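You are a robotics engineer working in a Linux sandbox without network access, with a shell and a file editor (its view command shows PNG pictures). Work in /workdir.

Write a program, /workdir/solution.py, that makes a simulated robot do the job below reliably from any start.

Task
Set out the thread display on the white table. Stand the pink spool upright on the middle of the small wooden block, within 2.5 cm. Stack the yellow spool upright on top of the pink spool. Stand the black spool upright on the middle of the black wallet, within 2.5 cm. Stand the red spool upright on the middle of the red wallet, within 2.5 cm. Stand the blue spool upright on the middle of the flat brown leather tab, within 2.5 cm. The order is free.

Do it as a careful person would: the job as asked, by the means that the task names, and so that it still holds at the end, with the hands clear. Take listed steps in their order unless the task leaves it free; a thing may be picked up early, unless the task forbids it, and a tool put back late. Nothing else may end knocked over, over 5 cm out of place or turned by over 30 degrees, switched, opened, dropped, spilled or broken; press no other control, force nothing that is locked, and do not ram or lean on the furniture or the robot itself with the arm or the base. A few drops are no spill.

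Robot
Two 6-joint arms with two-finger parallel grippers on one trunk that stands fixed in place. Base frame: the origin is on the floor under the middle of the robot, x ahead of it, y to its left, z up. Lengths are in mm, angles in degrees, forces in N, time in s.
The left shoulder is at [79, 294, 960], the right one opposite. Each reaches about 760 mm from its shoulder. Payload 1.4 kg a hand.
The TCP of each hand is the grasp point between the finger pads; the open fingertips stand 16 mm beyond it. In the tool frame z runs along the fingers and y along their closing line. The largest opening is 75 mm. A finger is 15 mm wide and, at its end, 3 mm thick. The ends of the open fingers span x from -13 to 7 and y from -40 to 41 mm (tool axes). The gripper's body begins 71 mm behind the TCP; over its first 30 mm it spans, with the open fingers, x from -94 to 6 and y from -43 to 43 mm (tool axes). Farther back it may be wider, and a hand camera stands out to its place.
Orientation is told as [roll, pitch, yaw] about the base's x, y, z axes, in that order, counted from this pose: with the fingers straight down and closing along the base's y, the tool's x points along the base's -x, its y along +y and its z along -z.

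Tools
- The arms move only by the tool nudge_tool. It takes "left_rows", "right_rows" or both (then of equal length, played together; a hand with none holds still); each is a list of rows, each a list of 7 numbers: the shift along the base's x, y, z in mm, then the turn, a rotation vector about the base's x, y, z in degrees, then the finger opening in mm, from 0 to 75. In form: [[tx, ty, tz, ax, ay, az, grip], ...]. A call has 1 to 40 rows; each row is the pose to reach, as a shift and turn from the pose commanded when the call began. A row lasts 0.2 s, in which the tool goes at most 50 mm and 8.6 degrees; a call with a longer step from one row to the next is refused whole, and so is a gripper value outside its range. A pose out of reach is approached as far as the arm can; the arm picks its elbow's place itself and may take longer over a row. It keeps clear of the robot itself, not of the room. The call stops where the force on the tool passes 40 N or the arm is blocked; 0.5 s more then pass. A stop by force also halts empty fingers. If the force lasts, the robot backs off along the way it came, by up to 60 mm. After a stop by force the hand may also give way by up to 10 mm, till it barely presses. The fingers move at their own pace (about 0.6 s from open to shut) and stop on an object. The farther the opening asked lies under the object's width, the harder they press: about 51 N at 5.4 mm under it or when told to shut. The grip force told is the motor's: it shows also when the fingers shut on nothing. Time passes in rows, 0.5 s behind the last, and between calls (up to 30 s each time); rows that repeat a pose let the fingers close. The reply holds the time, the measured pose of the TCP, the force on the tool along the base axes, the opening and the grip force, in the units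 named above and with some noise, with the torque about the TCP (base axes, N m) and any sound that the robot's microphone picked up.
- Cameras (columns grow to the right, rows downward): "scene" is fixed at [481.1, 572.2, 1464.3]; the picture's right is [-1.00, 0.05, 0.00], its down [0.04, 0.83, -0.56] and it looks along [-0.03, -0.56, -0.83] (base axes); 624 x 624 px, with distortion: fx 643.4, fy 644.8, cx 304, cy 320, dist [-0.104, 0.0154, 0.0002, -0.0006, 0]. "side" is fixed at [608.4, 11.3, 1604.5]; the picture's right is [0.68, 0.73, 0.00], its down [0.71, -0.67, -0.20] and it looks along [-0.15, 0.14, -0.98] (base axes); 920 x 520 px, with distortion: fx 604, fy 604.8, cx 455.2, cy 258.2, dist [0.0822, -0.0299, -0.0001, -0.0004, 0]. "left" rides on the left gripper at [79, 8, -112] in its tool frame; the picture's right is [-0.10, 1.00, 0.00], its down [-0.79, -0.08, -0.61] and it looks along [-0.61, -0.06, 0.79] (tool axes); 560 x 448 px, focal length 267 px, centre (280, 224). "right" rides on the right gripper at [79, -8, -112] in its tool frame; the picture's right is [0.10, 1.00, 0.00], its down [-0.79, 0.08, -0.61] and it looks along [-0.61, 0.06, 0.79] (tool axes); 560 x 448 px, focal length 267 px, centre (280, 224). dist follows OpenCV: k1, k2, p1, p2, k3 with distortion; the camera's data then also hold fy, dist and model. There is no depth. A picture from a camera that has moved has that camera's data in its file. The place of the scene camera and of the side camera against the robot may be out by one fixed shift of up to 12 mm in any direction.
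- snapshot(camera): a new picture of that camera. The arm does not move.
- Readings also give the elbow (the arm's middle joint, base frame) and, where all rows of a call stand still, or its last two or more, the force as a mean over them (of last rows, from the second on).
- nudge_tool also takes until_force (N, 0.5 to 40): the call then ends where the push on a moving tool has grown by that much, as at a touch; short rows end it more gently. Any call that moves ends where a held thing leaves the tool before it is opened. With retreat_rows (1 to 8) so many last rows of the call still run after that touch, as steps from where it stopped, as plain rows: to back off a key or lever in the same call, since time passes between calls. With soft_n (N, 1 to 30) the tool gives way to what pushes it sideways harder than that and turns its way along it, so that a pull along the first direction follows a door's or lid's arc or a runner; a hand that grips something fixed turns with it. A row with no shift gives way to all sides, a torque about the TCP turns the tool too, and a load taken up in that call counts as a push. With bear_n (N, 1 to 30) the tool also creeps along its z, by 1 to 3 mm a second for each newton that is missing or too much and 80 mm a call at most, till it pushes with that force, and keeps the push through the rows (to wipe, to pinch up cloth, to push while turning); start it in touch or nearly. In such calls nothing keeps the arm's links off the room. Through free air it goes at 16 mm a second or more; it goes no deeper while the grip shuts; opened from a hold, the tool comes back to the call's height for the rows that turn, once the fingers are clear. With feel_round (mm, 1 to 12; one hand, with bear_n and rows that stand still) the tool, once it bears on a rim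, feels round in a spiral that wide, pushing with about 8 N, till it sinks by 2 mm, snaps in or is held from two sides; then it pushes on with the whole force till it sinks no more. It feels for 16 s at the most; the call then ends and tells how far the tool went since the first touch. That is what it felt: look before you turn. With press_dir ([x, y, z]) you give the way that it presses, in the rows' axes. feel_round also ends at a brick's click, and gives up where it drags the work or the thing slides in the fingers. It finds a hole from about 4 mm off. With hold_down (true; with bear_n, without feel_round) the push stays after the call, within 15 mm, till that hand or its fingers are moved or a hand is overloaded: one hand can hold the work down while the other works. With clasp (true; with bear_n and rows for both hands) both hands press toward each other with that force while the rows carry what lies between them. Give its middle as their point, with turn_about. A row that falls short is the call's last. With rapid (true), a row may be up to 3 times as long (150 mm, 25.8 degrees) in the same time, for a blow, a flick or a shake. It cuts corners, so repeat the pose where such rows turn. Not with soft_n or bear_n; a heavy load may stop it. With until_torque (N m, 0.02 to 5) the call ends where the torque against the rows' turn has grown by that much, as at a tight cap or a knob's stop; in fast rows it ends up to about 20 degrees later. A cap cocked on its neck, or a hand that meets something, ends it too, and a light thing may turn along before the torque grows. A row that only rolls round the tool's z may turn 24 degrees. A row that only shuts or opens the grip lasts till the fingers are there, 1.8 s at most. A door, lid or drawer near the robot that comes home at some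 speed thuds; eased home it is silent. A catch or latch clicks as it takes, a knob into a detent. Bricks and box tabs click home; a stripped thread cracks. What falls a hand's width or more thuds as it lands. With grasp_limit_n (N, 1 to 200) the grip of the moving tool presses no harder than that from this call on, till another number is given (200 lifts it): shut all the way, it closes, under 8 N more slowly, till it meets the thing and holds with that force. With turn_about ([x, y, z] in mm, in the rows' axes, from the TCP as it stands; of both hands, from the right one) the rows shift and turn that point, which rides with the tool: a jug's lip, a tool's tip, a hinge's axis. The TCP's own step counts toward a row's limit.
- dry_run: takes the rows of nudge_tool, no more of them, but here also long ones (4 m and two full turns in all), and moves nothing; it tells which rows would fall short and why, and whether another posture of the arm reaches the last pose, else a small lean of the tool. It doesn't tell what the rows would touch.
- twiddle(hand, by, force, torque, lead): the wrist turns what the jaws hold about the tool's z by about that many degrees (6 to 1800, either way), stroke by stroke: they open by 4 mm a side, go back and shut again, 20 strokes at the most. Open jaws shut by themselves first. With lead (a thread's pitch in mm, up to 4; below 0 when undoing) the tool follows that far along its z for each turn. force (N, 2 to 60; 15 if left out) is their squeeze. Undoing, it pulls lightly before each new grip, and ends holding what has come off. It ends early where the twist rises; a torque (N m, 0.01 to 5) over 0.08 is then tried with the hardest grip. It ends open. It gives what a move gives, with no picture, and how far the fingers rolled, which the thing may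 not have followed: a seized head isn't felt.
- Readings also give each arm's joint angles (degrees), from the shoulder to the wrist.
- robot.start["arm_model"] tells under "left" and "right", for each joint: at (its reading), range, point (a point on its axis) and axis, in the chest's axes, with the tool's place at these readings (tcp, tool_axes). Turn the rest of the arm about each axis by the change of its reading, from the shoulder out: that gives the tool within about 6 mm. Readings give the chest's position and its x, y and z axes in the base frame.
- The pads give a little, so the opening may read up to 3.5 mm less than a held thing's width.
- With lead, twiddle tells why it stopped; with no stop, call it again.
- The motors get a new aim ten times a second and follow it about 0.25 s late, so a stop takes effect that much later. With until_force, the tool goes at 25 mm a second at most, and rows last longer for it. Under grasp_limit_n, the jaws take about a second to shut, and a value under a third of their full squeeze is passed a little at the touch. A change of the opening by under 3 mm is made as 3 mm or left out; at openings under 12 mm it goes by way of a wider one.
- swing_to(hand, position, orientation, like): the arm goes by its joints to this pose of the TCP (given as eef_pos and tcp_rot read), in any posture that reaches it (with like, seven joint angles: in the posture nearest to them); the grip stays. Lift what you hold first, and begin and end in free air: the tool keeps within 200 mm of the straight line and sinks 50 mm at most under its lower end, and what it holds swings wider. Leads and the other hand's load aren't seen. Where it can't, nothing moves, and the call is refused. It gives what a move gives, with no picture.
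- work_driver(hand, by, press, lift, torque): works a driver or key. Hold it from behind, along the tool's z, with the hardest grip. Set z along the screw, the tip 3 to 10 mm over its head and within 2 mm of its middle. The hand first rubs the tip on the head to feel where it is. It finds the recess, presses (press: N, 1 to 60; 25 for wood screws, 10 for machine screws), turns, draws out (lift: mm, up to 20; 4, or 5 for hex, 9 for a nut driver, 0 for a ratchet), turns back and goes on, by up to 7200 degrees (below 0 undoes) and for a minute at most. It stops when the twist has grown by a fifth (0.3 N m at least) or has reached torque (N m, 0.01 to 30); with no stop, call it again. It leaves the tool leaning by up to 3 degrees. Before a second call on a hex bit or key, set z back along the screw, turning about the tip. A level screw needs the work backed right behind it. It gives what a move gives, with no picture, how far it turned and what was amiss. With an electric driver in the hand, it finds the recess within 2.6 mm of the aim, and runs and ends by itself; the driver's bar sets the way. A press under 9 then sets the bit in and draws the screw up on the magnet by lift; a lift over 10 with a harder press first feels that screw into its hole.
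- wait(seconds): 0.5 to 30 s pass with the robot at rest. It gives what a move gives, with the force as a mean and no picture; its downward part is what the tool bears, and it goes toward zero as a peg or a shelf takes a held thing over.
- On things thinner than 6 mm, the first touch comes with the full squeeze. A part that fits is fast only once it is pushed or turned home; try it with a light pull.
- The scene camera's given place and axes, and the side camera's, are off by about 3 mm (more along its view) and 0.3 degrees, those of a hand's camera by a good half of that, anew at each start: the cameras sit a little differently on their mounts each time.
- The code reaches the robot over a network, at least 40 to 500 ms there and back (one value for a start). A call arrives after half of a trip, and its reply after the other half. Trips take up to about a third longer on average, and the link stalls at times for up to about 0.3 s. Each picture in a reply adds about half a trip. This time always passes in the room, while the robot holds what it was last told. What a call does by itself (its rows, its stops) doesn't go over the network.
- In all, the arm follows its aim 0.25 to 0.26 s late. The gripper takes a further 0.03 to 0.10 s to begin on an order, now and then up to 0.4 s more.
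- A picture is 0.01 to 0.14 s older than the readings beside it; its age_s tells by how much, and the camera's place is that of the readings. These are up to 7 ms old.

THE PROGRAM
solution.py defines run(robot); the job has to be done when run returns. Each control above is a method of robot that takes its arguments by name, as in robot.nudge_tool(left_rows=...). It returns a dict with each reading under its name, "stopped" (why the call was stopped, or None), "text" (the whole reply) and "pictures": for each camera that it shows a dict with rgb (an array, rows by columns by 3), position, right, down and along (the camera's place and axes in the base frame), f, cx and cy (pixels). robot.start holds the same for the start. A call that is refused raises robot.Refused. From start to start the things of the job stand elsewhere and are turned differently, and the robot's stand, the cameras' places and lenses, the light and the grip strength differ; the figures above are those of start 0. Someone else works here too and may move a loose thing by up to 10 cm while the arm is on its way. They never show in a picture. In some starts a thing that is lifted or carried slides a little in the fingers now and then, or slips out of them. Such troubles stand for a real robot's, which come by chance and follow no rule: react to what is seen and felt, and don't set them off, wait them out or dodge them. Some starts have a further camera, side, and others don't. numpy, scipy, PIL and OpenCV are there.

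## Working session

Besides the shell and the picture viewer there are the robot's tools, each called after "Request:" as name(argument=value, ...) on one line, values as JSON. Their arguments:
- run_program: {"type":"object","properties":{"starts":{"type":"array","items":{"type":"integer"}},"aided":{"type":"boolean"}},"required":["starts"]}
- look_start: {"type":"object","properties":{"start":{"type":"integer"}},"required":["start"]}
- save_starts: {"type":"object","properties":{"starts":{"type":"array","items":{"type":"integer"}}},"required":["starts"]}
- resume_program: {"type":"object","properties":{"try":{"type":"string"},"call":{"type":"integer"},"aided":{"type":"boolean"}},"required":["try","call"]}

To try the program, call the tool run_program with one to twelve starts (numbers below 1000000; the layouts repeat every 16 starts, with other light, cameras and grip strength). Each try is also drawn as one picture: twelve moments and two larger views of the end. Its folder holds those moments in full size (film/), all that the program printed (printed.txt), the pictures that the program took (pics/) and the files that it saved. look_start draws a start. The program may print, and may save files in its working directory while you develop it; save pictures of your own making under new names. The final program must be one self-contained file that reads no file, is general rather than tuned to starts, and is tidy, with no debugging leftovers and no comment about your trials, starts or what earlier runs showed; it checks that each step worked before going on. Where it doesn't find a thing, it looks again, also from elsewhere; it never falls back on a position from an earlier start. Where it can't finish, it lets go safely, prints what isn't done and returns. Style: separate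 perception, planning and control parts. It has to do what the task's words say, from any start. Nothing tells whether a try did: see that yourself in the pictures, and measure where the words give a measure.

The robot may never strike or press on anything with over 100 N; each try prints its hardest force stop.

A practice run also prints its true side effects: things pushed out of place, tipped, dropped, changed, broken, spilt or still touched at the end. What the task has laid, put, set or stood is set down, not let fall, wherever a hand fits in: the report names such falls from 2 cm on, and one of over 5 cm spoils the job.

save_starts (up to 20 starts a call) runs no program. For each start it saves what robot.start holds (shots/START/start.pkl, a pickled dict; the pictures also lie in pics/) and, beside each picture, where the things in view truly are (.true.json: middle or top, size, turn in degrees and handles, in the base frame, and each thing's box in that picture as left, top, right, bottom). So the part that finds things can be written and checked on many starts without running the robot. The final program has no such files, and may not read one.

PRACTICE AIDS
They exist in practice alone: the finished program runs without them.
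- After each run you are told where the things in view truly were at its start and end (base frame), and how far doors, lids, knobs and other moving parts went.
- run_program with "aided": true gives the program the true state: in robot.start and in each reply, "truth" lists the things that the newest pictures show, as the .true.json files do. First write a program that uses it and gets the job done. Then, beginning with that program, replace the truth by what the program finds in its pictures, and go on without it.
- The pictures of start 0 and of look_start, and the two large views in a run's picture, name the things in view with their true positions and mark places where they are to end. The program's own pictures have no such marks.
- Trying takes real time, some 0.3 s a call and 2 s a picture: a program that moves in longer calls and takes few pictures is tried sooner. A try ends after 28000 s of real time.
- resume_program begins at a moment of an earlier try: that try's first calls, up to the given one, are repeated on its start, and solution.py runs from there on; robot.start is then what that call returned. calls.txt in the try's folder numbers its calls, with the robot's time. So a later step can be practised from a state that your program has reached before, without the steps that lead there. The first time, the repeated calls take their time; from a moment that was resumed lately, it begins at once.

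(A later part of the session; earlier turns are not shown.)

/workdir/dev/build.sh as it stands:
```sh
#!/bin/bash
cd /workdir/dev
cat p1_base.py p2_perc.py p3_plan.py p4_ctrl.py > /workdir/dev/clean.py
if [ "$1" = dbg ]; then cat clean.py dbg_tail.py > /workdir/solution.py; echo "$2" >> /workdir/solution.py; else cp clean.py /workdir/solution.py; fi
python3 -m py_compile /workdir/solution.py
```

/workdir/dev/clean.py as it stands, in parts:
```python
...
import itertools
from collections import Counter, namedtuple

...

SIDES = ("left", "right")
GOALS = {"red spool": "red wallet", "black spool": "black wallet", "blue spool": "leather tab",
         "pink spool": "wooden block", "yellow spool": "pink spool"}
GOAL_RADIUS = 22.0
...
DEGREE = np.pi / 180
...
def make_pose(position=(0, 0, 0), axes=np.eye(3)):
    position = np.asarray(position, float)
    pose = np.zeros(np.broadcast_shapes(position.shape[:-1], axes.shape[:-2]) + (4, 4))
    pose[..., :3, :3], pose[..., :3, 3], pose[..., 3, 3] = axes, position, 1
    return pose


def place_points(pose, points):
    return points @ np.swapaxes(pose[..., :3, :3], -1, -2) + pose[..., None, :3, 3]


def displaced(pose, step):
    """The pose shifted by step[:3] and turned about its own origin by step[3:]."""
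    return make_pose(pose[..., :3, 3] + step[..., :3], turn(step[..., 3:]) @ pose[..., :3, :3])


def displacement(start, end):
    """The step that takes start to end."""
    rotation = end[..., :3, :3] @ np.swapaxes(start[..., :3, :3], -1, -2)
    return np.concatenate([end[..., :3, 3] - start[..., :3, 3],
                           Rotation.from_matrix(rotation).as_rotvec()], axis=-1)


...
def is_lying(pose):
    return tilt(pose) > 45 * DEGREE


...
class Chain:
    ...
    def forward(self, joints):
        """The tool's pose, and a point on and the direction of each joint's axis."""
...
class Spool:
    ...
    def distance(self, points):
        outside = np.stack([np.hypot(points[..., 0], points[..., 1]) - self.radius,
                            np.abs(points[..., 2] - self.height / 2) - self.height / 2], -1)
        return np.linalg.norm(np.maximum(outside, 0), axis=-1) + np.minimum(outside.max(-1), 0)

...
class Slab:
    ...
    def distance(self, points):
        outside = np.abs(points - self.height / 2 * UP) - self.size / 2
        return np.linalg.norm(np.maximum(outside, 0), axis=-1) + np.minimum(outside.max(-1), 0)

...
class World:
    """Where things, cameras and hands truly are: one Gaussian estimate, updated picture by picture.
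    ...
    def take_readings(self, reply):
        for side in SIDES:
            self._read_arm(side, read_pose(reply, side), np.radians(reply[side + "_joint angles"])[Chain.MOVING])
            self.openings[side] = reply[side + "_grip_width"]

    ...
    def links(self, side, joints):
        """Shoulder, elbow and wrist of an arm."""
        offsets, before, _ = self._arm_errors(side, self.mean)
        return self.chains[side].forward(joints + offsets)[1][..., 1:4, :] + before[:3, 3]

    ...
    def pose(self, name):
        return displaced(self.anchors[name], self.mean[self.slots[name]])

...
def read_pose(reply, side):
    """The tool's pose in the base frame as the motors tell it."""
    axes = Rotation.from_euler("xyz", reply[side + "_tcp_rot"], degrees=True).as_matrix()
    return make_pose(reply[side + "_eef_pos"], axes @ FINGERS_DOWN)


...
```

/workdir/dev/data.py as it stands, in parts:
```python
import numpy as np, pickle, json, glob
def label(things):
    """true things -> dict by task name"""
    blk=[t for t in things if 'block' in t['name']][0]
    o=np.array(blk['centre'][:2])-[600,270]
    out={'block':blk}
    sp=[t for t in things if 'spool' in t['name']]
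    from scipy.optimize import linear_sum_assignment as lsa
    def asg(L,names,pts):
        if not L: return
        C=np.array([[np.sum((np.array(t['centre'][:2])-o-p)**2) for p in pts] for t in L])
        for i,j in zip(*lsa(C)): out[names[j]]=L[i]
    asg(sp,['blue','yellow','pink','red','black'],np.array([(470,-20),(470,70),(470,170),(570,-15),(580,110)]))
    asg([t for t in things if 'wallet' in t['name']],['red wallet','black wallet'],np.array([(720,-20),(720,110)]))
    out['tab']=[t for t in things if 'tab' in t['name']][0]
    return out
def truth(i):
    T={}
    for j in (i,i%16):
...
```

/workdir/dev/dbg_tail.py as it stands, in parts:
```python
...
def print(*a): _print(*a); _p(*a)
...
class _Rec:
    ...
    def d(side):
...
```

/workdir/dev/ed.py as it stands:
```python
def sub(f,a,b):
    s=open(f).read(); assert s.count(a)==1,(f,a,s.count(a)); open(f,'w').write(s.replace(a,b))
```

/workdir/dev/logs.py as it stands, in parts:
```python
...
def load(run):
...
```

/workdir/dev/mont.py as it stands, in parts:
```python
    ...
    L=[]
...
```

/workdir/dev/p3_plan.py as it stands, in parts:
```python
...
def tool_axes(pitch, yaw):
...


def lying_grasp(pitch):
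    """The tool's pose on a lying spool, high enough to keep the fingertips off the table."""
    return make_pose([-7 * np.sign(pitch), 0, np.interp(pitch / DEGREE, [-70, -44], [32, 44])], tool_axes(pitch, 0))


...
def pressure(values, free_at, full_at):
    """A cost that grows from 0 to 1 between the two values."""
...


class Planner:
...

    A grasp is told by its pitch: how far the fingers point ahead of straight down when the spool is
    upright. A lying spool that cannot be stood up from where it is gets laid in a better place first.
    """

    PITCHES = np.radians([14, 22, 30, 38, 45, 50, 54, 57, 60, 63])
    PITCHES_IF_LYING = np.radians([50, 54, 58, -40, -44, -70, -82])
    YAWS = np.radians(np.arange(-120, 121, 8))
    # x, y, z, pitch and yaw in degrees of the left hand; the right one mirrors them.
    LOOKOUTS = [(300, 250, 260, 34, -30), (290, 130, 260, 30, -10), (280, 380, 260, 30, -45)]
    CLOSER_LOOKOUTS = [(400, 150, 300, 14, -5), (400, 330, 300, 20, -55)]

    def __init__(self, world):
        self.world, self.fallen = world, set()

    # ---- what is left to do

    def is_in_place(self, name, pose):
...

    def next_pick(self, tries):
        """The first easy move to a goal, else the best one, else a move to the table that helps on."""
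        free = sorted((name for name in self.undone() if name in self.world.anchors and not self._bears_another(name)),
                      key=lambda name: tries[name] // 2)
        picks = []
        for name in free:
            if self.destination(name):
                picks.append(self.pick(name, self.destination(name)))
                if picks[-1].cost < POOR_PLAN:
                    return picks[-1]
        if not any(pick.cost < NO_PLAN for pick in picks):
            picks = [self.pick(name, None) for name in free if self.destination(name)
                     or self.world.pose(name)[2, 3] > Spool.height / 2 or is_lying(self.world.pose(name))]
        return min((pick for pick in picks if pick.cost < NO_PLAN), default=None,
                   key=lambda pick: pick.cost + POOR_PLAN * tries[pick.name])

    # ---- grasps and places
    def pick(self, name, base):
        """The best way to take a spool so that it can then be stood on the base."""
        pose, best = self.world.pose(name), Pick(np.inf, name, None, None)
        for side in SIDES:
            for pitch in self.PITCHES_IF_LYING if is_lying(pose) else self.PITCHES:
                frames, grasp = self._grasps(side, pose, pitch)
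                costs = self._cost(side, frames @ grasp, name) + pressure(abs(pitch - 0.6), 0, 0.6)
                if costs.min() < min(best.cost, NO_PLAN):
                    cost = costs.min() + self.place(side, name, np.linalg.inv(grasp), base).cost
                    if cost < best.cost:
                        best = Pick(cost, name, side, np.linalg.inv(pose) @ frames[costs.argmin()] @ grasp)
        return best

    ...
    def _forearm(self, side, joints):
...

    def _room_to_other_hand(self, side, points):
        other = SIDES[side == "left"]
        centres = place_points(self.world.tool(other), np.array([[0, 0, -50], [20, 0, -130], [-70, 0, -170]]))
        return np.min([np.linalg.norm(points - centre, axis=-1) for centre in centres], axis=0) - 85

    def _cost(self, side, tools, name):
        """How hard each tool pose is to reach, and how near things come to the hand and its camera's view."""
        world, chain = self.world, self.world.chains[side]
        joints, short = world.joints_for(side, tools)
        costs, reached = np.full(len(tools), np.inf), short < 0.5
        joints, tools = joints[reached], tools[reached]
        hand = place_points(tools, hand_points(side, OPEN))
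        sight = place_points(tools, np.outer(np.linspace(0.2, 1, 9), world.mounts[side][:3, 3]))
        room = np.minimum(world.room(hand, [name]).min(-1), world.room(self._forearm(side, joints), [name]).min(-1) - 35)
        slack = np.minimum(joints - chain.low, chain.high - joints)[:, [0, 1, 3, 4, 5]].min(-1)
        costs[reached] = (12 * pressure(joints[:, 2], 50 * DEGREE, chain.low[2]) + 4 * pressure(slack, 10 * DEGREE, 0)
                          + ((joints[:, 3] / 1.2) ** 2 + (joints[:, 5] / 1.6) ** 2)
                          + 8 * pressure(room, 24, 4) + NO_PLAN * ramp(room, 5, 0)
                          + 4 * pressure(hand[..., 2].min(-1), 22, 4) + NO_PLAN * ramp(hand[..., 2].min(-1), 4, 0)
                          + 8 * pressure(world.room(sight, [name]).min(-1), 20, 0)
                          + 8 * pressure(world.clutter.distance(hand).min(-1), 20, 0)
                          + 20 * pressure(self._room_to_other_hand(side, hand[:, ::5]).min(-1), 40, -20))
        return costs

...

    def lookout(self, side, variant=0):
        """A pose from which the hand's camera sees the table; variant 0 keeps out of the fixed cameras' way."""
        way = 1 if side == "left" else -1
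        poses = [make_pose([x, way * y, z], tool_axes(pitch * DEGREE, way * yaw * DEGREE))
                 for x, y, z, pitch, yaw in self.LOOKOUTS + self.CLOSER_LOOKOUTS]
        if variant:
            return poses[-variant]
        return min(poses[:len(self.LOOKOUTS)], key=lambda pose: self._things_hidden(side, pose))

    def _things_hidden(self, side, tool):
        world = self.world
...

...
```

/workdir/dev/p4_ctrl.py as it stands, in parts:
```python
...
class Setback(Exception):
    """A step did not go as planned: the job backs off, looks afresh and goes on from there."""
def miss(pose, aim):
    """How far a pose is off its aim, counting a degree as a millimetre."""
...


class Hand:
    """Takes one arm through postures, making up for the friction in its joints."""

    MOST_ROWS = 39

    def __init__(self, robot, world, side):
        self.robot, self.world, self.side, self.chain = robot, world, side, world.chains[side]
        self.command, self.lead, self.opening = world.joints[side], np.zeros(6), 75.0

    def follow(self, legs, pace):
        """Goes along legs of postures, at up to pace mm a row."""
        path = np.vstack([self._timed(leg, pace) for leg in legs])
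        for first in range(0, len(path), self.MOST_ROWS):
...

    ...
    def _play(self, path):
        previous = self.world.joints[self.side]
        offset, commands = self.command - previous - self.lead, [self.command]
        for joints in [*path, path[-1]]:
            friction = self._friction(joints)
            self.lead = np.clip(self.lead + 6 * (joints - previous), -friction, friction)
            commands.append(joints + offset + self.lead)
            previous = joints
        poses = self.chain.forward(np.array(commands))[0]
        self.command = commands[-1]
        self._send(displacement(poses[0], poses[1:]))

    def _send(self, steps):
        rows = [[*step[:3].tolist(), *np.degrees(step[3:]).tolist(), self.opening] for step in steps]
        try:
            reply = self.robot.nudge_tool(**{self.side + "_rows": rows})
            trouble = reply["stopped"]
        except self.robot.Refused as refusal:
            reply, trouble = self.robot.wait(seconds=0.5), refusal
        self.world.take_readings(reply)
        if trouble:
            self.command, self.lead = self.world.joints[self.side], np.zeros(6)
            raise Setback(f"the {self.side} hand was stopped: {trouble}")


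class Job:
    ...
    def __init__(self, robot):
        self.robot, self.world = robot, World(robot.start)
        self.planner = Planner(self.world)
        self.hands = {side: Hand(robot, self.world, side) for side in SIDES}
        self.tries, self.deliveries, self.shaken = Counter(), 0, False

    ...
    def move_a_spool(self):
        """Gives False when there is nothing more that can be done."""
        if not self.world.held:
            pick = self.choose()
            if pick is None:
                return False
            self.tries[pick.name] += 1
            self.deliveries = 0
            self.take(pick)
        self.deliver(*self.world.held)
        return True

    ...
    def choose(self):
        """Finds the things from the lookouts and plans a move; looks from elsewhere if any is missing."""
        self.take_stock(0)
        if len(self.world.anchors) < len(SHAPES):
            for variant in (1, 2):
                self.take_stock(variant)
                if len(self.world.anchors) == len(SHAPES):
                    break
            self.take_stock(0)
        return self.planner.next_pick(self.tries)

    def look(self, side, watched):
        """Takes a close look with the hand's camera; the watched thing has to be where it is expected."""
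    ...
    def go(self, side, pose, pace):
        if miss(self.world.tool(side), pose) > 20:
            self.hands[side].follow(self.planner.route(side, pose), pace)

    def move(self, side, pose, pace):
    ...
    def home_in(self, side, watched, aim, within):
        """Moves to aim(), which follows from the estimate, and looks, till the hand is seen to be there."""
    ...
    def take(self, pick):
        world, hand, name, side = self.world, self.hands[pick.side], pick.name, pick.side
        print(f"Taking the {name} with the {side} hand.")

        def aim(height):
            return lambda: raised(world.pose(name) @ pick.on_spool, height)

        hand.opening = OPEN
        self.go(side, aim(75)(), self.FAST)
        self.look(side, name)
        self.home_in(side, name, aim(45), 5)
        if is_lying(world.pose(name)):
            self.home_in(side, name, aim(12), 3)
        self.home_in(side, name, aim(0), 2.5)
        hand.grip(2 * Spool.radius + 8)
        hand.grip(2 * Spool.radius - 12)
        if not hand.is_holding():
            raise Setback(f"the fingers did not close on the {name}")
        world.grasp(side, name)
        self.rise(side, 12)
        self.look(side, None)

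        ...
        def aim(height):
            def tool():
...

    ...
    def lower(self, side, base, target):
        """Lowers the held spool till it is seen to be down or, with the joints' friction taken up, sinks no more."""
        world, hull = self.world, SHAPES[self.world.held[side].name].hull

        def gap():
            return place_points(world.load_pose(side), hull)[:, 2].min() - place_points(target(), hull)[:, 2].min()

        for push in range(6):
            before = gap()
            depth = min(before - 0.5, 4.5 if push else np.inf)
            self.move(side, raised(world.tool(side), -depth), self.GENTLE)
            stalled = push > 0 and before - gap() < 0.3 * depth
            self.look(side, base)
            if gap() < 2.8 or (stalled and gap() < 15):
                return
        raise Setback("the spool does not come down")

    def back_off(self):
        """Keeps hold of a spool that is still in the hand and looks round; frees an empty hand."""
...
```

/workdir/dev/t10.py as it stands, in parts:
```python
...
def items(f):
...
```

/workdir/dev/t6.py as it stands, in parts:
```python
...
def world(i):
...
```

```bash
cd /workdir/dev; export OMP_NUM_THREADS=1; python3 - <<'EOF'
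import pickle,glob,re,collections
log=pickle.load(open('/workdir/runs/017_start55/log.pkl','rb'))
for k in (316,317,319,325,327): print(k,log[k][2]['text'][:700].split('left_eef')[0],'\n')
print(log[317][2].keys()); print(log[317][2]['right_eef_pos'],log[317][2]['left_elbow'],log[317][2]['right_elbow'])
C=collections.Counter()
for f in glob.glob('/workdir/runs/01[4-7]*/log.pkl'):
    for n,a,r in pickle.load(open(f,'rb')):
        if n=='nudge_tool' and isinstance(r,dict): C[f.split('/')[3] if 'short' in r['text'] else '',re.sub(r'[-\d.]+','#',r['text'].split('\n')[0])[:200]]+=1
for k,v in C.most_common(25): print(v,k)
EOF
```

```text
316 clock: 685.8
 

317 clock: 687.7
 

319 clock: 690.3
 

325 clock: 700.3
 

327 clock: 708.0
 

dict_keys(['stopped', 'text', 'clock', 'left_eef_pos', 'left_tcp_rot', 'left_ft_force', 'left_moment', 'left_grip_width', 'left_finger_force', 'left_joint angles', 'left_elbow', 'left hand out of reach, approached as far as the arm can', 'right_eef_pos', 'right_tcp_rot', 'right_ft_force', 'right_moment', 'right_grip_width', 'right_finger_force', 'right_joint angles', 'right_elbow', "left joints allow a turn about the tool's z of", 'chest position', 'chest axes', 'stops so far', 'truth', 'pictures'])
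[294.7, -253.5, 903.5] [186.1, 63.9, 1053.0] [-42.9, -314.0, 1193.0]
3091 ('', 'clock: #')
30 ('017_start55', 'clock: #')
```

```bash
cd /workdir/dev; export OMP_NUM_THREADS=1; python3 - <<'EOF'
import pickle,glob,re,collections
log=pickle.load(open('/workdir/runs/017_start55/log.pkl','rb'))
for k in (316,317,319,325,327,329,330): print(k,[(a,b) for a,b in log[k][2].items() if 'reach' in a or 'allow' in a or 'short' in a],'\n')
C=collections.Counter(); ex={}
for f in glob.glob('/workdir/runs/01[4-7]*/log.pkl'):
    for n,a,r in pickle.load(open(f,'rb')):
        if n=='nudge_tool' and isinstance(r,dict):
            for k in r: C[k]+=1; ex.setdefault(k,set()).add(f.split('/')[3]); 
for k,v in C.items():
    if v<3000: print(v,k,sorted(ex[k])[:8])
EOF
```

```text
316 [("left joints allow a turn about the tool's z of", [10.0, 0.0])] 

317 [('left hand out of reach, approached as far as the arm can', 'row 5 (row 5: the arm would meet the other arm; short by 5.0 mm and 3.0 degrees)'), ("left joints allow a turn about the tool's z of", [0.0, 0.0])] 

319 [('left hand out of reach, approached as far as the arm can', 'row 4 (row 4: the arm would meet the other arm; short by 7.0 mm and 1.0 degrees)'), ("left joints allow a turn about the tool's z of", [0.0, 0.0])] 

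325 [("left joints allow a turn about the tool's z of", [0.0, -240.0])] 

327 [('left hand out of reach, approached as far as the arm can', 'row 4 (row 4: joint 6 at its end (1 is at the shoulder); short by 5.0 mm and 1.0 degrees)'), ("left joints allow a turn about the tool's z of", [0.0, -240.0])] 

329 [('left hand out of reach, approached as far as the arm can', 'row 10 (row 10: joint 6 at its end (1 is at the shoulder); short by 9.0 mm and 1.0 degrees)'), ("left joints allow a turn about the tool's z of", [0.0, -240.0])] 

330 [('left hand out of reach, approached as far as the arm can', 'row 26 (row 26: the arm would meet the other arm; short by 5.0 mm and 0.0 degrees)'), ("left joints allow a turn about the tool's z of", [0.0, 0.0])] 

1164 left_mean force ['014_start0', '014_start10', '014_start11', '014_start2', '014_start25', '014_start28', '014_start29', '014_start31']
1164 right_mean force ['014_start0', '014_start10', '014_start11', '014_start2', '014_start25', '014_start28', '014_start29', '014_start31']
1018 right joints allow a turn about the tool's z of ['014_start0', '014_start10', '014_start11', '014_start2', '014_start25', '014_start28', '014_start29', '014_start31']
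2103 left joints allow a turn about the tool's z of ['014_start0', '014_start10', '014_start11', '014_start2', '014_start25', '014_start28', '014_start29', '014_start31']
119 stops so far ['017_start55']
1 stopped in row 2 (right hand) ['017_start55']
1 stopped in row 3 (right hand) ['017_start55']
30 left hand out of reach, approached as far as the arm can ['017_start55']
2 heard ['016_start53', '017_start57']
1 stopped in row 40 (left hand) ['017_start57']
```

```bash
cd /workdir/dev; export OMP_NUM_THREADS=1; cat > t12.py <<'EOF'
from passive import *
import pickle,glob
for f in sorted(glob.glob('/workdir/runs/01[4-7]*/log.pkl')):
    log=pickle.load(open(f,'rb')); 
    if len(log)<5: continue
    w=World(log[0][2]); cmd={s:read_pose(log[0][2],s) for s in SIDES}; S=[];D=[]
    for k,(n,a,r) in enumerate(log):
        if n!='nudge_tool' or isinstance(r,str): continue
        s='left' if 'left_rows' in a else 'right'; row=np.array(a[s+'_rows'][-1]); cmd[s]=displaced(cmd[s],np.r_[row[:3],np.radians(row[3:6])])
        w.take_readings(r); p=read_pose(r,s); hit=[x for x in r if 'out of reach' in x]
        if r['stopped'] or hit: cmd[s]=p
        S.append((np.linalg.norm(displacement(p,cmd[s])[:3]),k))
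        arms=[]
        for x in SIDES:
            L=np.vstack([w.links(x,w.joints[x]),place_points(w.tool(x),np.array([[0,0,-50],[80,0,-120]]))]); arms.append(np.linspace(L[1:-1],L[2:],8).reshape(-1,3))
        D.append((np.linalg.norm(arms[0][:,None]-arms[1],axis=-1).min(),k,bool(hit)))
    S.sort(); D.sort(); print(f.split('/')[3],'strain med %.0f'%S[len(S)//2][0],['%.0f@%d'%x for x in S[-3:]],'arms',['%.0f@%d%s'%(d,k,'!'*h) for d,k,h in D[:2]],['%.0f'%d for d,k,h in D if h][:12])
EOF
python3 t12.py
```

```text
014_start0 strain med 5 ['19@29', '19@28', '20@131'] arms ['241@108', '244@100'] []
014_start10 strain med 5 ['25@92', '26@95', '26@94'] arms ['155@160', '164@150'] []
014_start11 strain med 7 ['59@139', '68@121', '74@122'] arms ['203@83', '210@73'] []
014_start2 strain med 5 ['32@58', '45@59', '60@60'] arms ['189@110', '192@99'] []
014_start25 strain med 6 ['29@57', '42@58', '55@59'] arms ['155@90', '160@80'] []
014_start28 strain med 6 ['24@112', '26@115', '26@114'] arms ['163@88', '170@78'] []
014_start29 strain med 7 ['24@149', '33@146', '38@147'] arms ['299@96', '302@98'] []
014_start31 strain med 6 ['23@108', '24@110', '24@111'] arms ['196@85', '197@75'] []
015_start32 strain med 5 ['10@82', '11@134', '12@107'] arms ['288@82', '291@74'] []
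015_start33 strain med 5 ['13@118', '14@25', '16@64'] arms ['217@92', '219@84'] []
015_start34 strain med 5 ['11@43', '11@41', '12@88'] arms ['212@88', '217@80'] []
015_start35 strain med 5 ['10@132', '10@106', '12@26'] arms ['201@79', '207@71'] []
015_start36 strain med 5 ['12@144', '13@46', '14@53'] arms ['229@87', '232@79'] []
015_start37 strain med 5 ['31@53', '36@75', '42@55'] arms ['219@106', '224@98'] []
015_start38 strain med 5 ['12@114', '14@52', '19@51'] arms ['207@88', '210@80'] []
015_start39 strain med 5 ['11@54', '12@111', '13@140'] arms ['228@81', '234@72'] []
015_start40 strain med 5 ['15@107', '15@108', '15@30'] arms ['190@86', '192@78'] []
015_start45 strain med 5 ['13@77', '14@108', '14@123'] arms ['309@84', '311@86'] []
015_start46 strain med 5 ['12@114', '15@132', '17@54'] arms ['361@123', '365@121'] []
015_start47 strain med 5 ['11@29', '11@44', '12@80'] arms ['225@88', '231@75'] []
016_start48 strain med 5 ['13@15', '13@184', '14@14'] arms ['266@134', '270@128'] []
016_start49 strain med 5 ['12@158', '13@142', '16@50'] arms ['191@1', '234@81'] []
016_start50 strain med 5 ['12@113', '13@103', '13@34'] arms ['214@113', '216@105'] []
016_start51 strain med 5 ['14@112', '14@27', '16@104'] arms ['194@112', '201@100'] []
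016_start53 strain med 5 ['13@86', '14@32', '15@23'] arms ['211@86', '212@76'] []
017_start54 strain med 3 ['15@73', '17@71', '20@72'] arms ['213@111', '216@103'] []
017_start55 strain med 6 ['126@247', '130@249', '130@248'] arms ['124@320!', '124@321!'] ['124', '124', '124', '124', '125', '126', '166', '166', '169', '254', '264', '298']
017_start56 strain med 9 ['31@330', '31@528', '32@286'] arms ['148@648', '157@651'] []
017_start57 strain med 6 ['14@259', '15@205', '15@190'] arms ['218@159', '218@161'] []
```

```bash
cd /workdir/dev; export OMP_NUM_THREADS=1; mkdir -p old; cp p*_*.py old/; python3 - <<'EOF'
from ed import sub
# control
sub('p4_ctrl.py','''    MOST_ROWS = 39
''','''    MOST_ROWS, MOST_STRAIN = 39, 30.0
''')
sub('p4_ctrl.py','''        self.command = commands[-1]
        self._send(displacement(poses[0], poses[1:]))

''','''        self._send(displacement(poses[0], poses[1:]))
        self.command = commands[-1]
        self._check_strain()

    def _check_strain(self):
        """Eases off where the tool has stayed far behind its command."""
        reached = self.world.joints[self.side]
        strain = displacement(self.chain.forward(self.command)[0], self.chain.forward(reached)[0])
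        if np.linalg.norm(strain[:3]) > self.MOST_STRAIN:
            self._send(np.outer(np.linspace(0.2, 1, 5), strain))
            self.command, self.lead = reached, np.zeros(6)
            raise Setback(f"something is in the way of the {self.side} hand")

''')
sub('p4_ctrl.py','''            trouble = reply["stopped"]
        except self.robot.Refused as refusal:
            reply, trouble = self.robot.wait(seconds=0.5), refusal
        self.world.take_readings(reply)
        if trouble:
''','''        except self.robot.Refused as refusal:
            raise Setback(f"a move of the {self.side} hand was refused: {refusal}") from refusal
        self.world.take_readings(reply)
        trouble = reply["stopped"] or reply.get(self.side + " hand out of reach, approached as far as the arm can")
        if trouble:
''')
sub('p4_ctrl.py','''            stalled = push > 0 and before - gap() < 0.3 * depth
            self.look(side, base)
            if gap() < 2.8 or (stalled and gap() < 15):
                return
        raise Setback("the spool does not come down")
''','''            self.look(side, base)
            if gap() < 2.8 or (push and before - gap() < 0.3 * depth):
                break
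        if gap() > 15:
            raise Setback("the spool does not come down")
''')
sub('p4_ctrl.py','''        if miss(self.world.tool(side), pose) > 20:
            self.hands[side].follow(self.planner.route(side, pose), pace)
''','''        """Takes a hand over the things to a pose; the other hand makes way where it has to."""
        if miss(self.world.tool(side), pose) > 20:
            route = self.planner.route(side, pose)
            if self.planner.meets_other_arm(side, route):
                self.hands[OTHER[side]].follow(self.planner.route_aside(OTHER[side]), self.FAST)
            self.hands[side].follow(route, pace)
''')
sub('p4_ctrl.py','''        if is_lying(world.pose(name)):
            self.home_in(side, name, aim(12), 3)
        self.home_in(side, name, aim(0), 2.5)
''','''        if is_lying(world.pose(name)):
            # From close by, a lying spool may show little but its white end.
            self.home_in(side, None, aim(12), 3)
            self.home_in(side, None, aim(0), 2.5)
        else:
            self.home_in(side, name, aim(0), 2.5)
''')
sub('p4_ctrl.py','''            self.tries[pick.name] += 1
''','''            self.planner.note_try(pick)
''')
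sub('p4_ctrl.py','self.tries, self.deliveries, self.shaken = Counter(), 0, False','self.deliveries, self.shaken = 0, False')
sub('p4_ctrl.py','self.planner.next_pick(self.tries)','self.planner.next_pick()')
sub('p1_base.py','from collections import Counter, namedtuple','from collections import namedtuple')
sub('p1_base.py','SIDES = ("left", "right")\n','SIDES = ("left", "right")\nOTHER = {"left": "right", "right": "left"}\n')
# planning
sub('p3_plan.py','''        self.world, self.fallen = world, set()
''','''        self.world, self.fallen, self.tries = world, set(), {name: [] for name in GOALS}
''')
sub('p3_plan.py','def next_pick(self, tries):','def next_pick(self):')
sub('p3_plan.py','key=lambda name: tries[name] // 2)','key=lambda name: len(self.tries[name]) // 2)')
sub('p3_plan.py','''POOR_PLAN * tries[pick.name])
''','''POOR_PLAN * len(self.tries[pick.name]))

    def note_try(self, pick):
        """Remembers a grasp, so that a further try at the same spot differs from it."""
        self.tries[pick.name].append(self.world.pose(pick.name) @ pick.on_spool)

    def _repeats(self, name, tools):
        return sum(np.linalg.norm(displacement(tools, tried) * [1, 1, 1, 80, 80, 80], axis=-1) < 25
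                   for tried in self.tries[name])
''')
sub('p3_plan.py','''                costs = self._cost(side, frames @ grasp, name) + pressure(abs(pitch - 0.6), 0, 0.6)
''','''                costs = (self._cost(side, frames @ grasp, name) + pressure(abs(pitch - 0.6), 0, 0.6)
                         + 4 * self._repeats(name, frames @ grasp))
''')
sub('p3_plan.py','''    def _room_to_other_hand(self, side, points):
        other = SIDES[side == "left"]
        centres = place_points(self.world.tool(other), np.array([[0, 0, -50], [20, 0, -130], [-70, 0, -170]]))
        return np.min([np.linalg.norm(points - centre, axis=-1) for centre in centres], axis=0) - 85
''','''    def _spine(self, side, joints):
        """Points along the forearm and through the hand to its camera."""
        hand = place_points(self.world.tool(side, joints), np.array([[-30, 0, -140], [0, 0, -50], [80, 0, -120]]))
        return np.hstack([self._forearm(side, joints), hand])

    def _room_between_arms(self, side, joints):
        other = self._spine(OTHER[side], self.world.joints[OTHER[side]][None])
        return np.linalg.norm(self._spine(side, joints)[:, :, None] - other, axis=-1).min((1, 2))

    def meets_other_arm(self, side, route):
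        return self._room_between_arms(side, np.vstack(route)).min() < 170
''')
sub('p3_plan.py','''                          + 8 * pressure(world.clutter.distance(hand).min(-1), 20, 0)
                          + 20 * pressure(self._room_to_other_hand(side, hand[:, ::5]).min(-1), 40, -20))
''','''                          + 22 * pressure(world.clutter.distance(hand).min(-1), 20, 0)
                          + 4 * pressure(self._room_between_arms(side, joints), 200, 100))
''')
sub('p3_plan.py','''    def lookout(self, side, variant=0):
        """A pose from which the hand's camera sees the table; variant 0 keeps out of the fixed cameras' way."""
        way = 1 if side == "left" else -1
        poses = [make_pose([x, way * y, z], tool_axes(pitch * DEGREE, way * yaw * DEGREE))
                 for x, y, z, pitch, yaw in self.LOOKOUTS + self.CLOSER_LOOKOUTS]
        if variant:
            return poses[-variant]
        return min(poses[:len(self.LOOKOUTS)], key=lambda pose: self._things_hidden(side, pose))
''','''    def lookout(self, side, variant=0):
        """A pose from which the hand's camera sees the table; variant 0 keeps out of the fixed cameras' way."""
        if variant:
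            return lookout_pose(side, *self.CLOSER_LOOKOUTS[-variant])
        return min((lookout_pose(side, *lookout) for lookout in self.LOOKOUTS),
                   key=lambda pose: self._things_hidden(side, pose))

    def route_aside(self, side):
        return self.route(side, lookout_pose(side, *self.LOOKOUTS[-1]))
''')
sub('p3_plan.py','''def lying_grasp(pitch):''','''def lookout_pose(side, x, y, z, pitch, yaw):
    """The pose that these numbers, with angles in degrees, give the left hand; the right one mirrors it."""
    way = 1 if side == "left" else -1
    return make_pose([x, way * y, z], tool_axes(pitch * DEGREE, way * yaw * DEGREE))


def lying_grasp(pitch):''')
sub('p3_plan.py','''    # x, y, z, pitch and yaw in degrees of the left hand; the right one mirrors them.
''','')
EOF
cp clean.py old/clean.py; ./build.sh dbg; cat t6.py; cat t7.py
```

```text
# planner test on true layouts
import sys,os,time,pickle,numpy as np
exec(open('clean.py').read())
import data
np.set_printoptions(suppress=True,precision=1,linewidth=200)
ang=lambda T:'p%.0f y%.0f'%(np.degrees(np.arcsin(np.cross(T[:3,1],UP)@T[:3,2])),np.degrees(np.arctan2(-T[0,1],T[1,1])))
def world(i):
    f='/tmp/w%d.pkl'%i; st=data.start(i); w=World(st)
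    if os.path.exists(f): w.mean,w.anchors,w.clutter.__dict__=pickle.load(open(f,'rb'))
    else:
        w.survey([w.view(c,p) for c,p in sorted(st['pictures'].items(),key=lambda x:x[0] in SIDES)]); pickle.dump((w.mean,w.anchors,w.clutter.__dict__),open(f,'wb'))
    P=Planner(w)
    for s in SIDES: w.joints[s]=w.joints_for(s,P.lookout(s))[0]
    return w,P
def one(i):
    w,P=world(i); t=time.time();out=[]
    for k in range(7):
        p=P.next_pick(Counter())
        if p is None: break
        tool=w.pose(p.name)@p.on_spool; ih=np.linalg.inv(p.on_spool); w.forget(p.name)
        q=P.place(p.side,p.name,ih,P.destination(p.name))
        sp=(w.pose(q.base) if q.base else np.eye(4))@q.on_base;t2=sp@np.linalg.inv(ih)
        out.append('%s %s %.1f/%.1f %s>%s e%.0f s%.0f'%(p.name[:4],p.side[0],p.cost-q.cost,q.cost,ang(tool),ang(t2),np.degrees(w.joints_for(p.side,t2)[0][2]),np.linalg.norm(q.on_base[:2,3])))
        w.put(p.name,make_pose(sp[:3,3]),1)
    print(i,'%.0fs'%(time.time()-t),' | '.join(out),P.undone(),flush=True)
if __name__=='__main__':
    from multiprocessing import Pool
    cv2.setNumThreads(1)
    with Pool(2) as p: p.map(one,map(int,sys.argv[1:]),1)
from t6 import *
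def one(seed):
    rng=np.random.default_rng(seed); w,P=world(seed%4); n=list(GOALS)[rng.integers(4)]
    for x in list(GOALS)[:list(GOALS).index(n)]: w.put(x,make_pose(top_of(GOALS[x],w.pose(GOALS[x]))),1)
    a,b=w.pose(n)[:3,3],w.pose(GOALS[n])[:3,3]; w.forget(n)
    while 1:
        c=(a+(b-a)*rng.random()+rng.normal(0,35,3))*[1,1,0]; c[2]=w.level_at(c[None],n)[0]; yaw=rng.random()*np.pi
        p=make_pose(c,about(2,yaw))@SHAPES[n].postures()[1][0]
        if w.room(place_points(p,SHAPES[n].hull)+2*UP,[n]).min()>1 and c[0]>w.clutter.front_edge+15: break
    w.put(n,p,1); t=time.time(); base=GOALS[n]; k=P.pick(n,base); k0=k.cost
    k2=P.pick(n,None)
    if k.cost>=NO_PLAN or k.cost>k2.cost+12: base=None; k=k2
    o='%d %s at %s yaw %.0f room %.0f cost %.1f %s %.0fs'%(seed,n[:4],c.round(),np.degrees(yaw),w.room(middle_of(n,p)[None],[n])[0],k.cost,base,time.time()-t)
    if k.cost<NO_PLAN:
        tool=p@k.on_spool; w.joints[k.side]=w.joints_for(k.side,tool)[0]; j=w.joints[k.side]; w.grasp(k.side,n); ih=w.held[k.side].in_hand; q=P.place(k.side,n,ih,base)
        t2=(w.pose(base) if base else np.eye(4))@q.on_base@np.linalg.inv(ih); o+=' %s %s>%s %.1f J%s'%(k.side,ang(tool),ang(t2),q.cost,np.degrees(j).round())
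    print(o,flush=True)
if __name__=='__main__':
    from multiprocessing import Pool
    cv2.setNumThreads(1)
    for i in range(4): world(i)
    with Pool(2) as p: p.map(one,range(int(sys.argv[1])),1)
```

```bash
cd /workdir/dev; export OMP_NUM_THREADS=1; sed "s#open('clean.py')#open('old/clean.py')#" t6.py > t6old.py; sed -i 's/P.next_pick(Counter())/P.next_pick()/' t6.py; python3 t6old.py $(seq 0 15) | sort -n > /tmp/o.txt; python3 t6.py $(seq 0 15) | sort -n > /tmp/n.txt; python3 - <<'EOF'
for a,b in zip(open('/tmp/o.txt'),open('/tmp/n.txt')):
    A=a.split(' ',2)[2].split('|');B=b.split(' ',2)[2].split('|')
    print(a.split()[0],' || '.join(x.strip()+'  ->  '+y.strip() for x,y in zip(A,B) if x!=y))
EOF
cat /tmp/n.txt | cut -c1-230
```

```text
0 
1 
2 
3 
4 
5 
6 
7 
8 
9 yell l 0.0/0.1 p30 y-42>p30 y-14 e89 s0 []  ->  yell l 0.1/0.0 p38 y-50>p38 y-14 e100 s0 []
10 
11 
12 blue l 0.0/0.1 p38 y-50>p38 y-72 e57 s0  ->  blue r 0.0/0.1 p30 y24>p30 y-8 e129 s0
13 red  r 0.9/0.0 p57 y19>p57 y16 e52 s0  ->  red  r 1.1/0.0 p57 y19>p57 y16 e52 s0
14 
15 
0 7s red  r 2.6/4.5 p60 y29>p64 y14 e43 s9 | blac l 1.3/0.6 p60 y4>p60 y-8 e46 s5 | blue l 0.0/0.1 p38 y-46>p38 y-43 e65 s0 | pink l 0.1/0.1 p38 y-1>p38 y-4 e86 s0 | yell l 0.1/0.1 p38 y-22>p38 y-4 e82 s0 []
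1 6s red  r 0.6/0.0 p54 y14>p54 y17 e51 s0 | blac l 0.2/0.0 p45 y-0>p45 y-9 e54 s0 | blue l 0.0/0.0 p30 y-50>p30 y-49 e80 s0 | pink l 0.1/0.1 p30 y-8>p30 y-3 e94 s0 | yell l 0.0/0.1 p30 y-34>p30 y-3 e90 s0 []
2 6s red  r 0.8/0.0 p50 y-24>p50 y12 e54 s0 | blac l 1.0/0.4 p57 y29>p57 y-13 e46 s0 | blue l 0.1/0.0 p38 y-54>p38 y-66 e68 s0 | pink l 0.1/0.1 p30 y-34>p30 y-10 e97 s0 | yell l 0.1/0.1 p30 y-46>p30 y-10 e93 s0 []
3 8s red  r 0.6/0.0 p50 y27>p50 y5 e54 s0 | blac l 0.6/0.0 p50 y5>p50 y-13 e49 s0 | blue l 0.1/0.0 p38 y-37>p38 y-65 e70 s0 | pink l 0.1/0.1 p30 y-27>p30 y-9 e94 s0 | yell l 0.1/0.1 p30 y-37>p30 y-9 e91 s0 []
4 5s red  r 0.2/0.0 p45 y26>p45 y21 e50 s0 | blac r 1.1/2.1 p60 y75>p64 y30 e49 s5 | blue l 0.0/0.1 p38 y-53>p38 y-66 e63 s0 | pink l 0.2/0.1 p38 y-69>p38 y-10 e103 s0 | yell l 0.1/0.0 p38 y-53>p38 y-10 e100 s0 []
5 5s red  r 0.3/0.0 p45 y19>p45 y15 e55 s0 | blac l 0.4/0.1 p50 y5>p50 y-5 e49 s0 | blue l 0.0/0.1 p38 y-46>p38 y-58 e67 s0 | pink l 0.1/0.2 p30 y-29>p30 y-9 e92 s0 | yell l 0.1/0.0 p38 y-29>p38 y-9 e100 s0 []
6 5s red  r 0.2/0.1 p45 y18>p45 y12 e49 s0 | blac l 0.7/0.3 p57 y5>p57 y6 e48 s5 | blue l 0.1/0.1 p38 y-55>p38 y-59 e65 s0 | pink l 0.1/0.2 p30 y-28>p30 y-10 e93 s0 | yell l 0.1/0.0 p38 y-32>p38 y-10 e100 s0 []
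7 6s red  r 0.5/0.0 p50 y21>p50 y13 e57 s0 | blac l 0.6/0.0 p50 y29>p50 y-5 e52 s0 | blue l 0.1/0.1 p38 y-36>p38 y-65 e68 s0 | pink l 0.1/0.1 p30 y-51>p30 y-8 e93 s0 | yell l 0.0/0.1 p30 y-35>p30 y-8 e89 s0 []
8 6s red  r 0.3/0.0 p45 y30>p45 y16 e62 s0 | blac r 1.2/0.3 p60 y78>p60 y26 e48 s5 | blue l 0.2/0.0 p45 y-59>p45 y-54 e60 s0 | pink l 0.1/0.2 p30 y-34>p30 y-16 e89 s0 | yell l 0.1/0.0 p38 y-44>p38 y-16 e97 s0 []
9 7s red  r 0.2/0.0 p45 y39>p45 y17 e51 s0 | blac r 1.1/0.2 p60 y71>p60 y28 e47 s0 | blue r 0.3/0.1 p30 y58>p30 y24 e122 s0 | pink l 0.1/0.1 p30 y-33>p30 y-14 e92 s0 | yell l 0.1/0.0 p38 y-50>p38 y-14 e100 s0 []
10 5s red  r 0.3/0.0 p45 y29>p45 y17 e57 s0 | blac l 1.2/0.6 p57 y-7>p57 y-8 e49 s5 | blue l 0.0/0.2 p38 y-48>p38 y-61 e48 s0 | pink l 0.1/0.1 p30 y-30>p30 y-14 e91 s0 | yell l 0.0/0.1 p30 y-38>p30 y-14 e87 s0 []
11 7s red  r 0.3/0.2 p45 y39>p45 y21 e47 s0 | blac l 0.2/0.0 p45 y-3>p45 y-5 e55 s0 | blue l 0.1/0.1 p38 y-47>p38 y-58 e66 s0 | pink l 0.1/0.2 p30 y-26>p30 y-9 e92 s0 | yell l 0.1/0.0 p38 y-37>p38 y-9 e100 s0 []
12 5s red  r 0.2/0.0 p45 y38>p45 y17 e55 s0 | blac r 0.6/0.2 p57 y64>p57 y28 e47 s0 | blue r 0.0/0.1 p30 y24>p30 y-8 e129 s0 | pink l 0.1/0.1 p30 y-31>p30 y-15 e91 s0 | yell l 0.1/0.0 p38 y-33>p38 y-15 e99 s0 []
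13 6s red  r 1.1/0.0 p57 y19>p57 y16 e52 s0 | blac l 1.1/5.5 p60 y-4>p64 y-8 e40 s9 | blue r 0.1/0.1 p30 y50>p30 y14 e111 s0 | pink l 0.1/0.1 p38 y-27>p38 y-13 e84 s0 | yell l 0.0/0.1 p38 y-39>p38 y-13 e80 s0 []
14 6s red  r 0.4/0.0 p50 y-2>p50 y5 e51 s0 | blac l 0.5/0.0 p50 y-14>p50 y-5 e52 s0 | blue l 0.1/0.0 p38 y-55>p38 y-45 e76 s0 | pink l 0.1/0.1 p30 y-35>p30 y-9 e96 s0 | yell l 0.1/0.1 p30 y-46>p30 y-9 e93 s0 []
15 6s red  r 1.2/0.0 p50 y56>p50 y13 e51 s0 | blac l 5.6/0.4 p60 y48>p60 y-1 e47 s5 | blue l 0.1/0.0 p38 y-61>p38 y-66 e68 s0 | pink l 0.1/0.1 p30 y-22>p30 y-9 e95 s0 | yell l 0.0/0.1 p30 y-37>p30 y-9 e91 s0 []
```

```bash
cd /workdir/dev; ./build.sh dbg '_TIP = 2'
```

```text
(no output)
```

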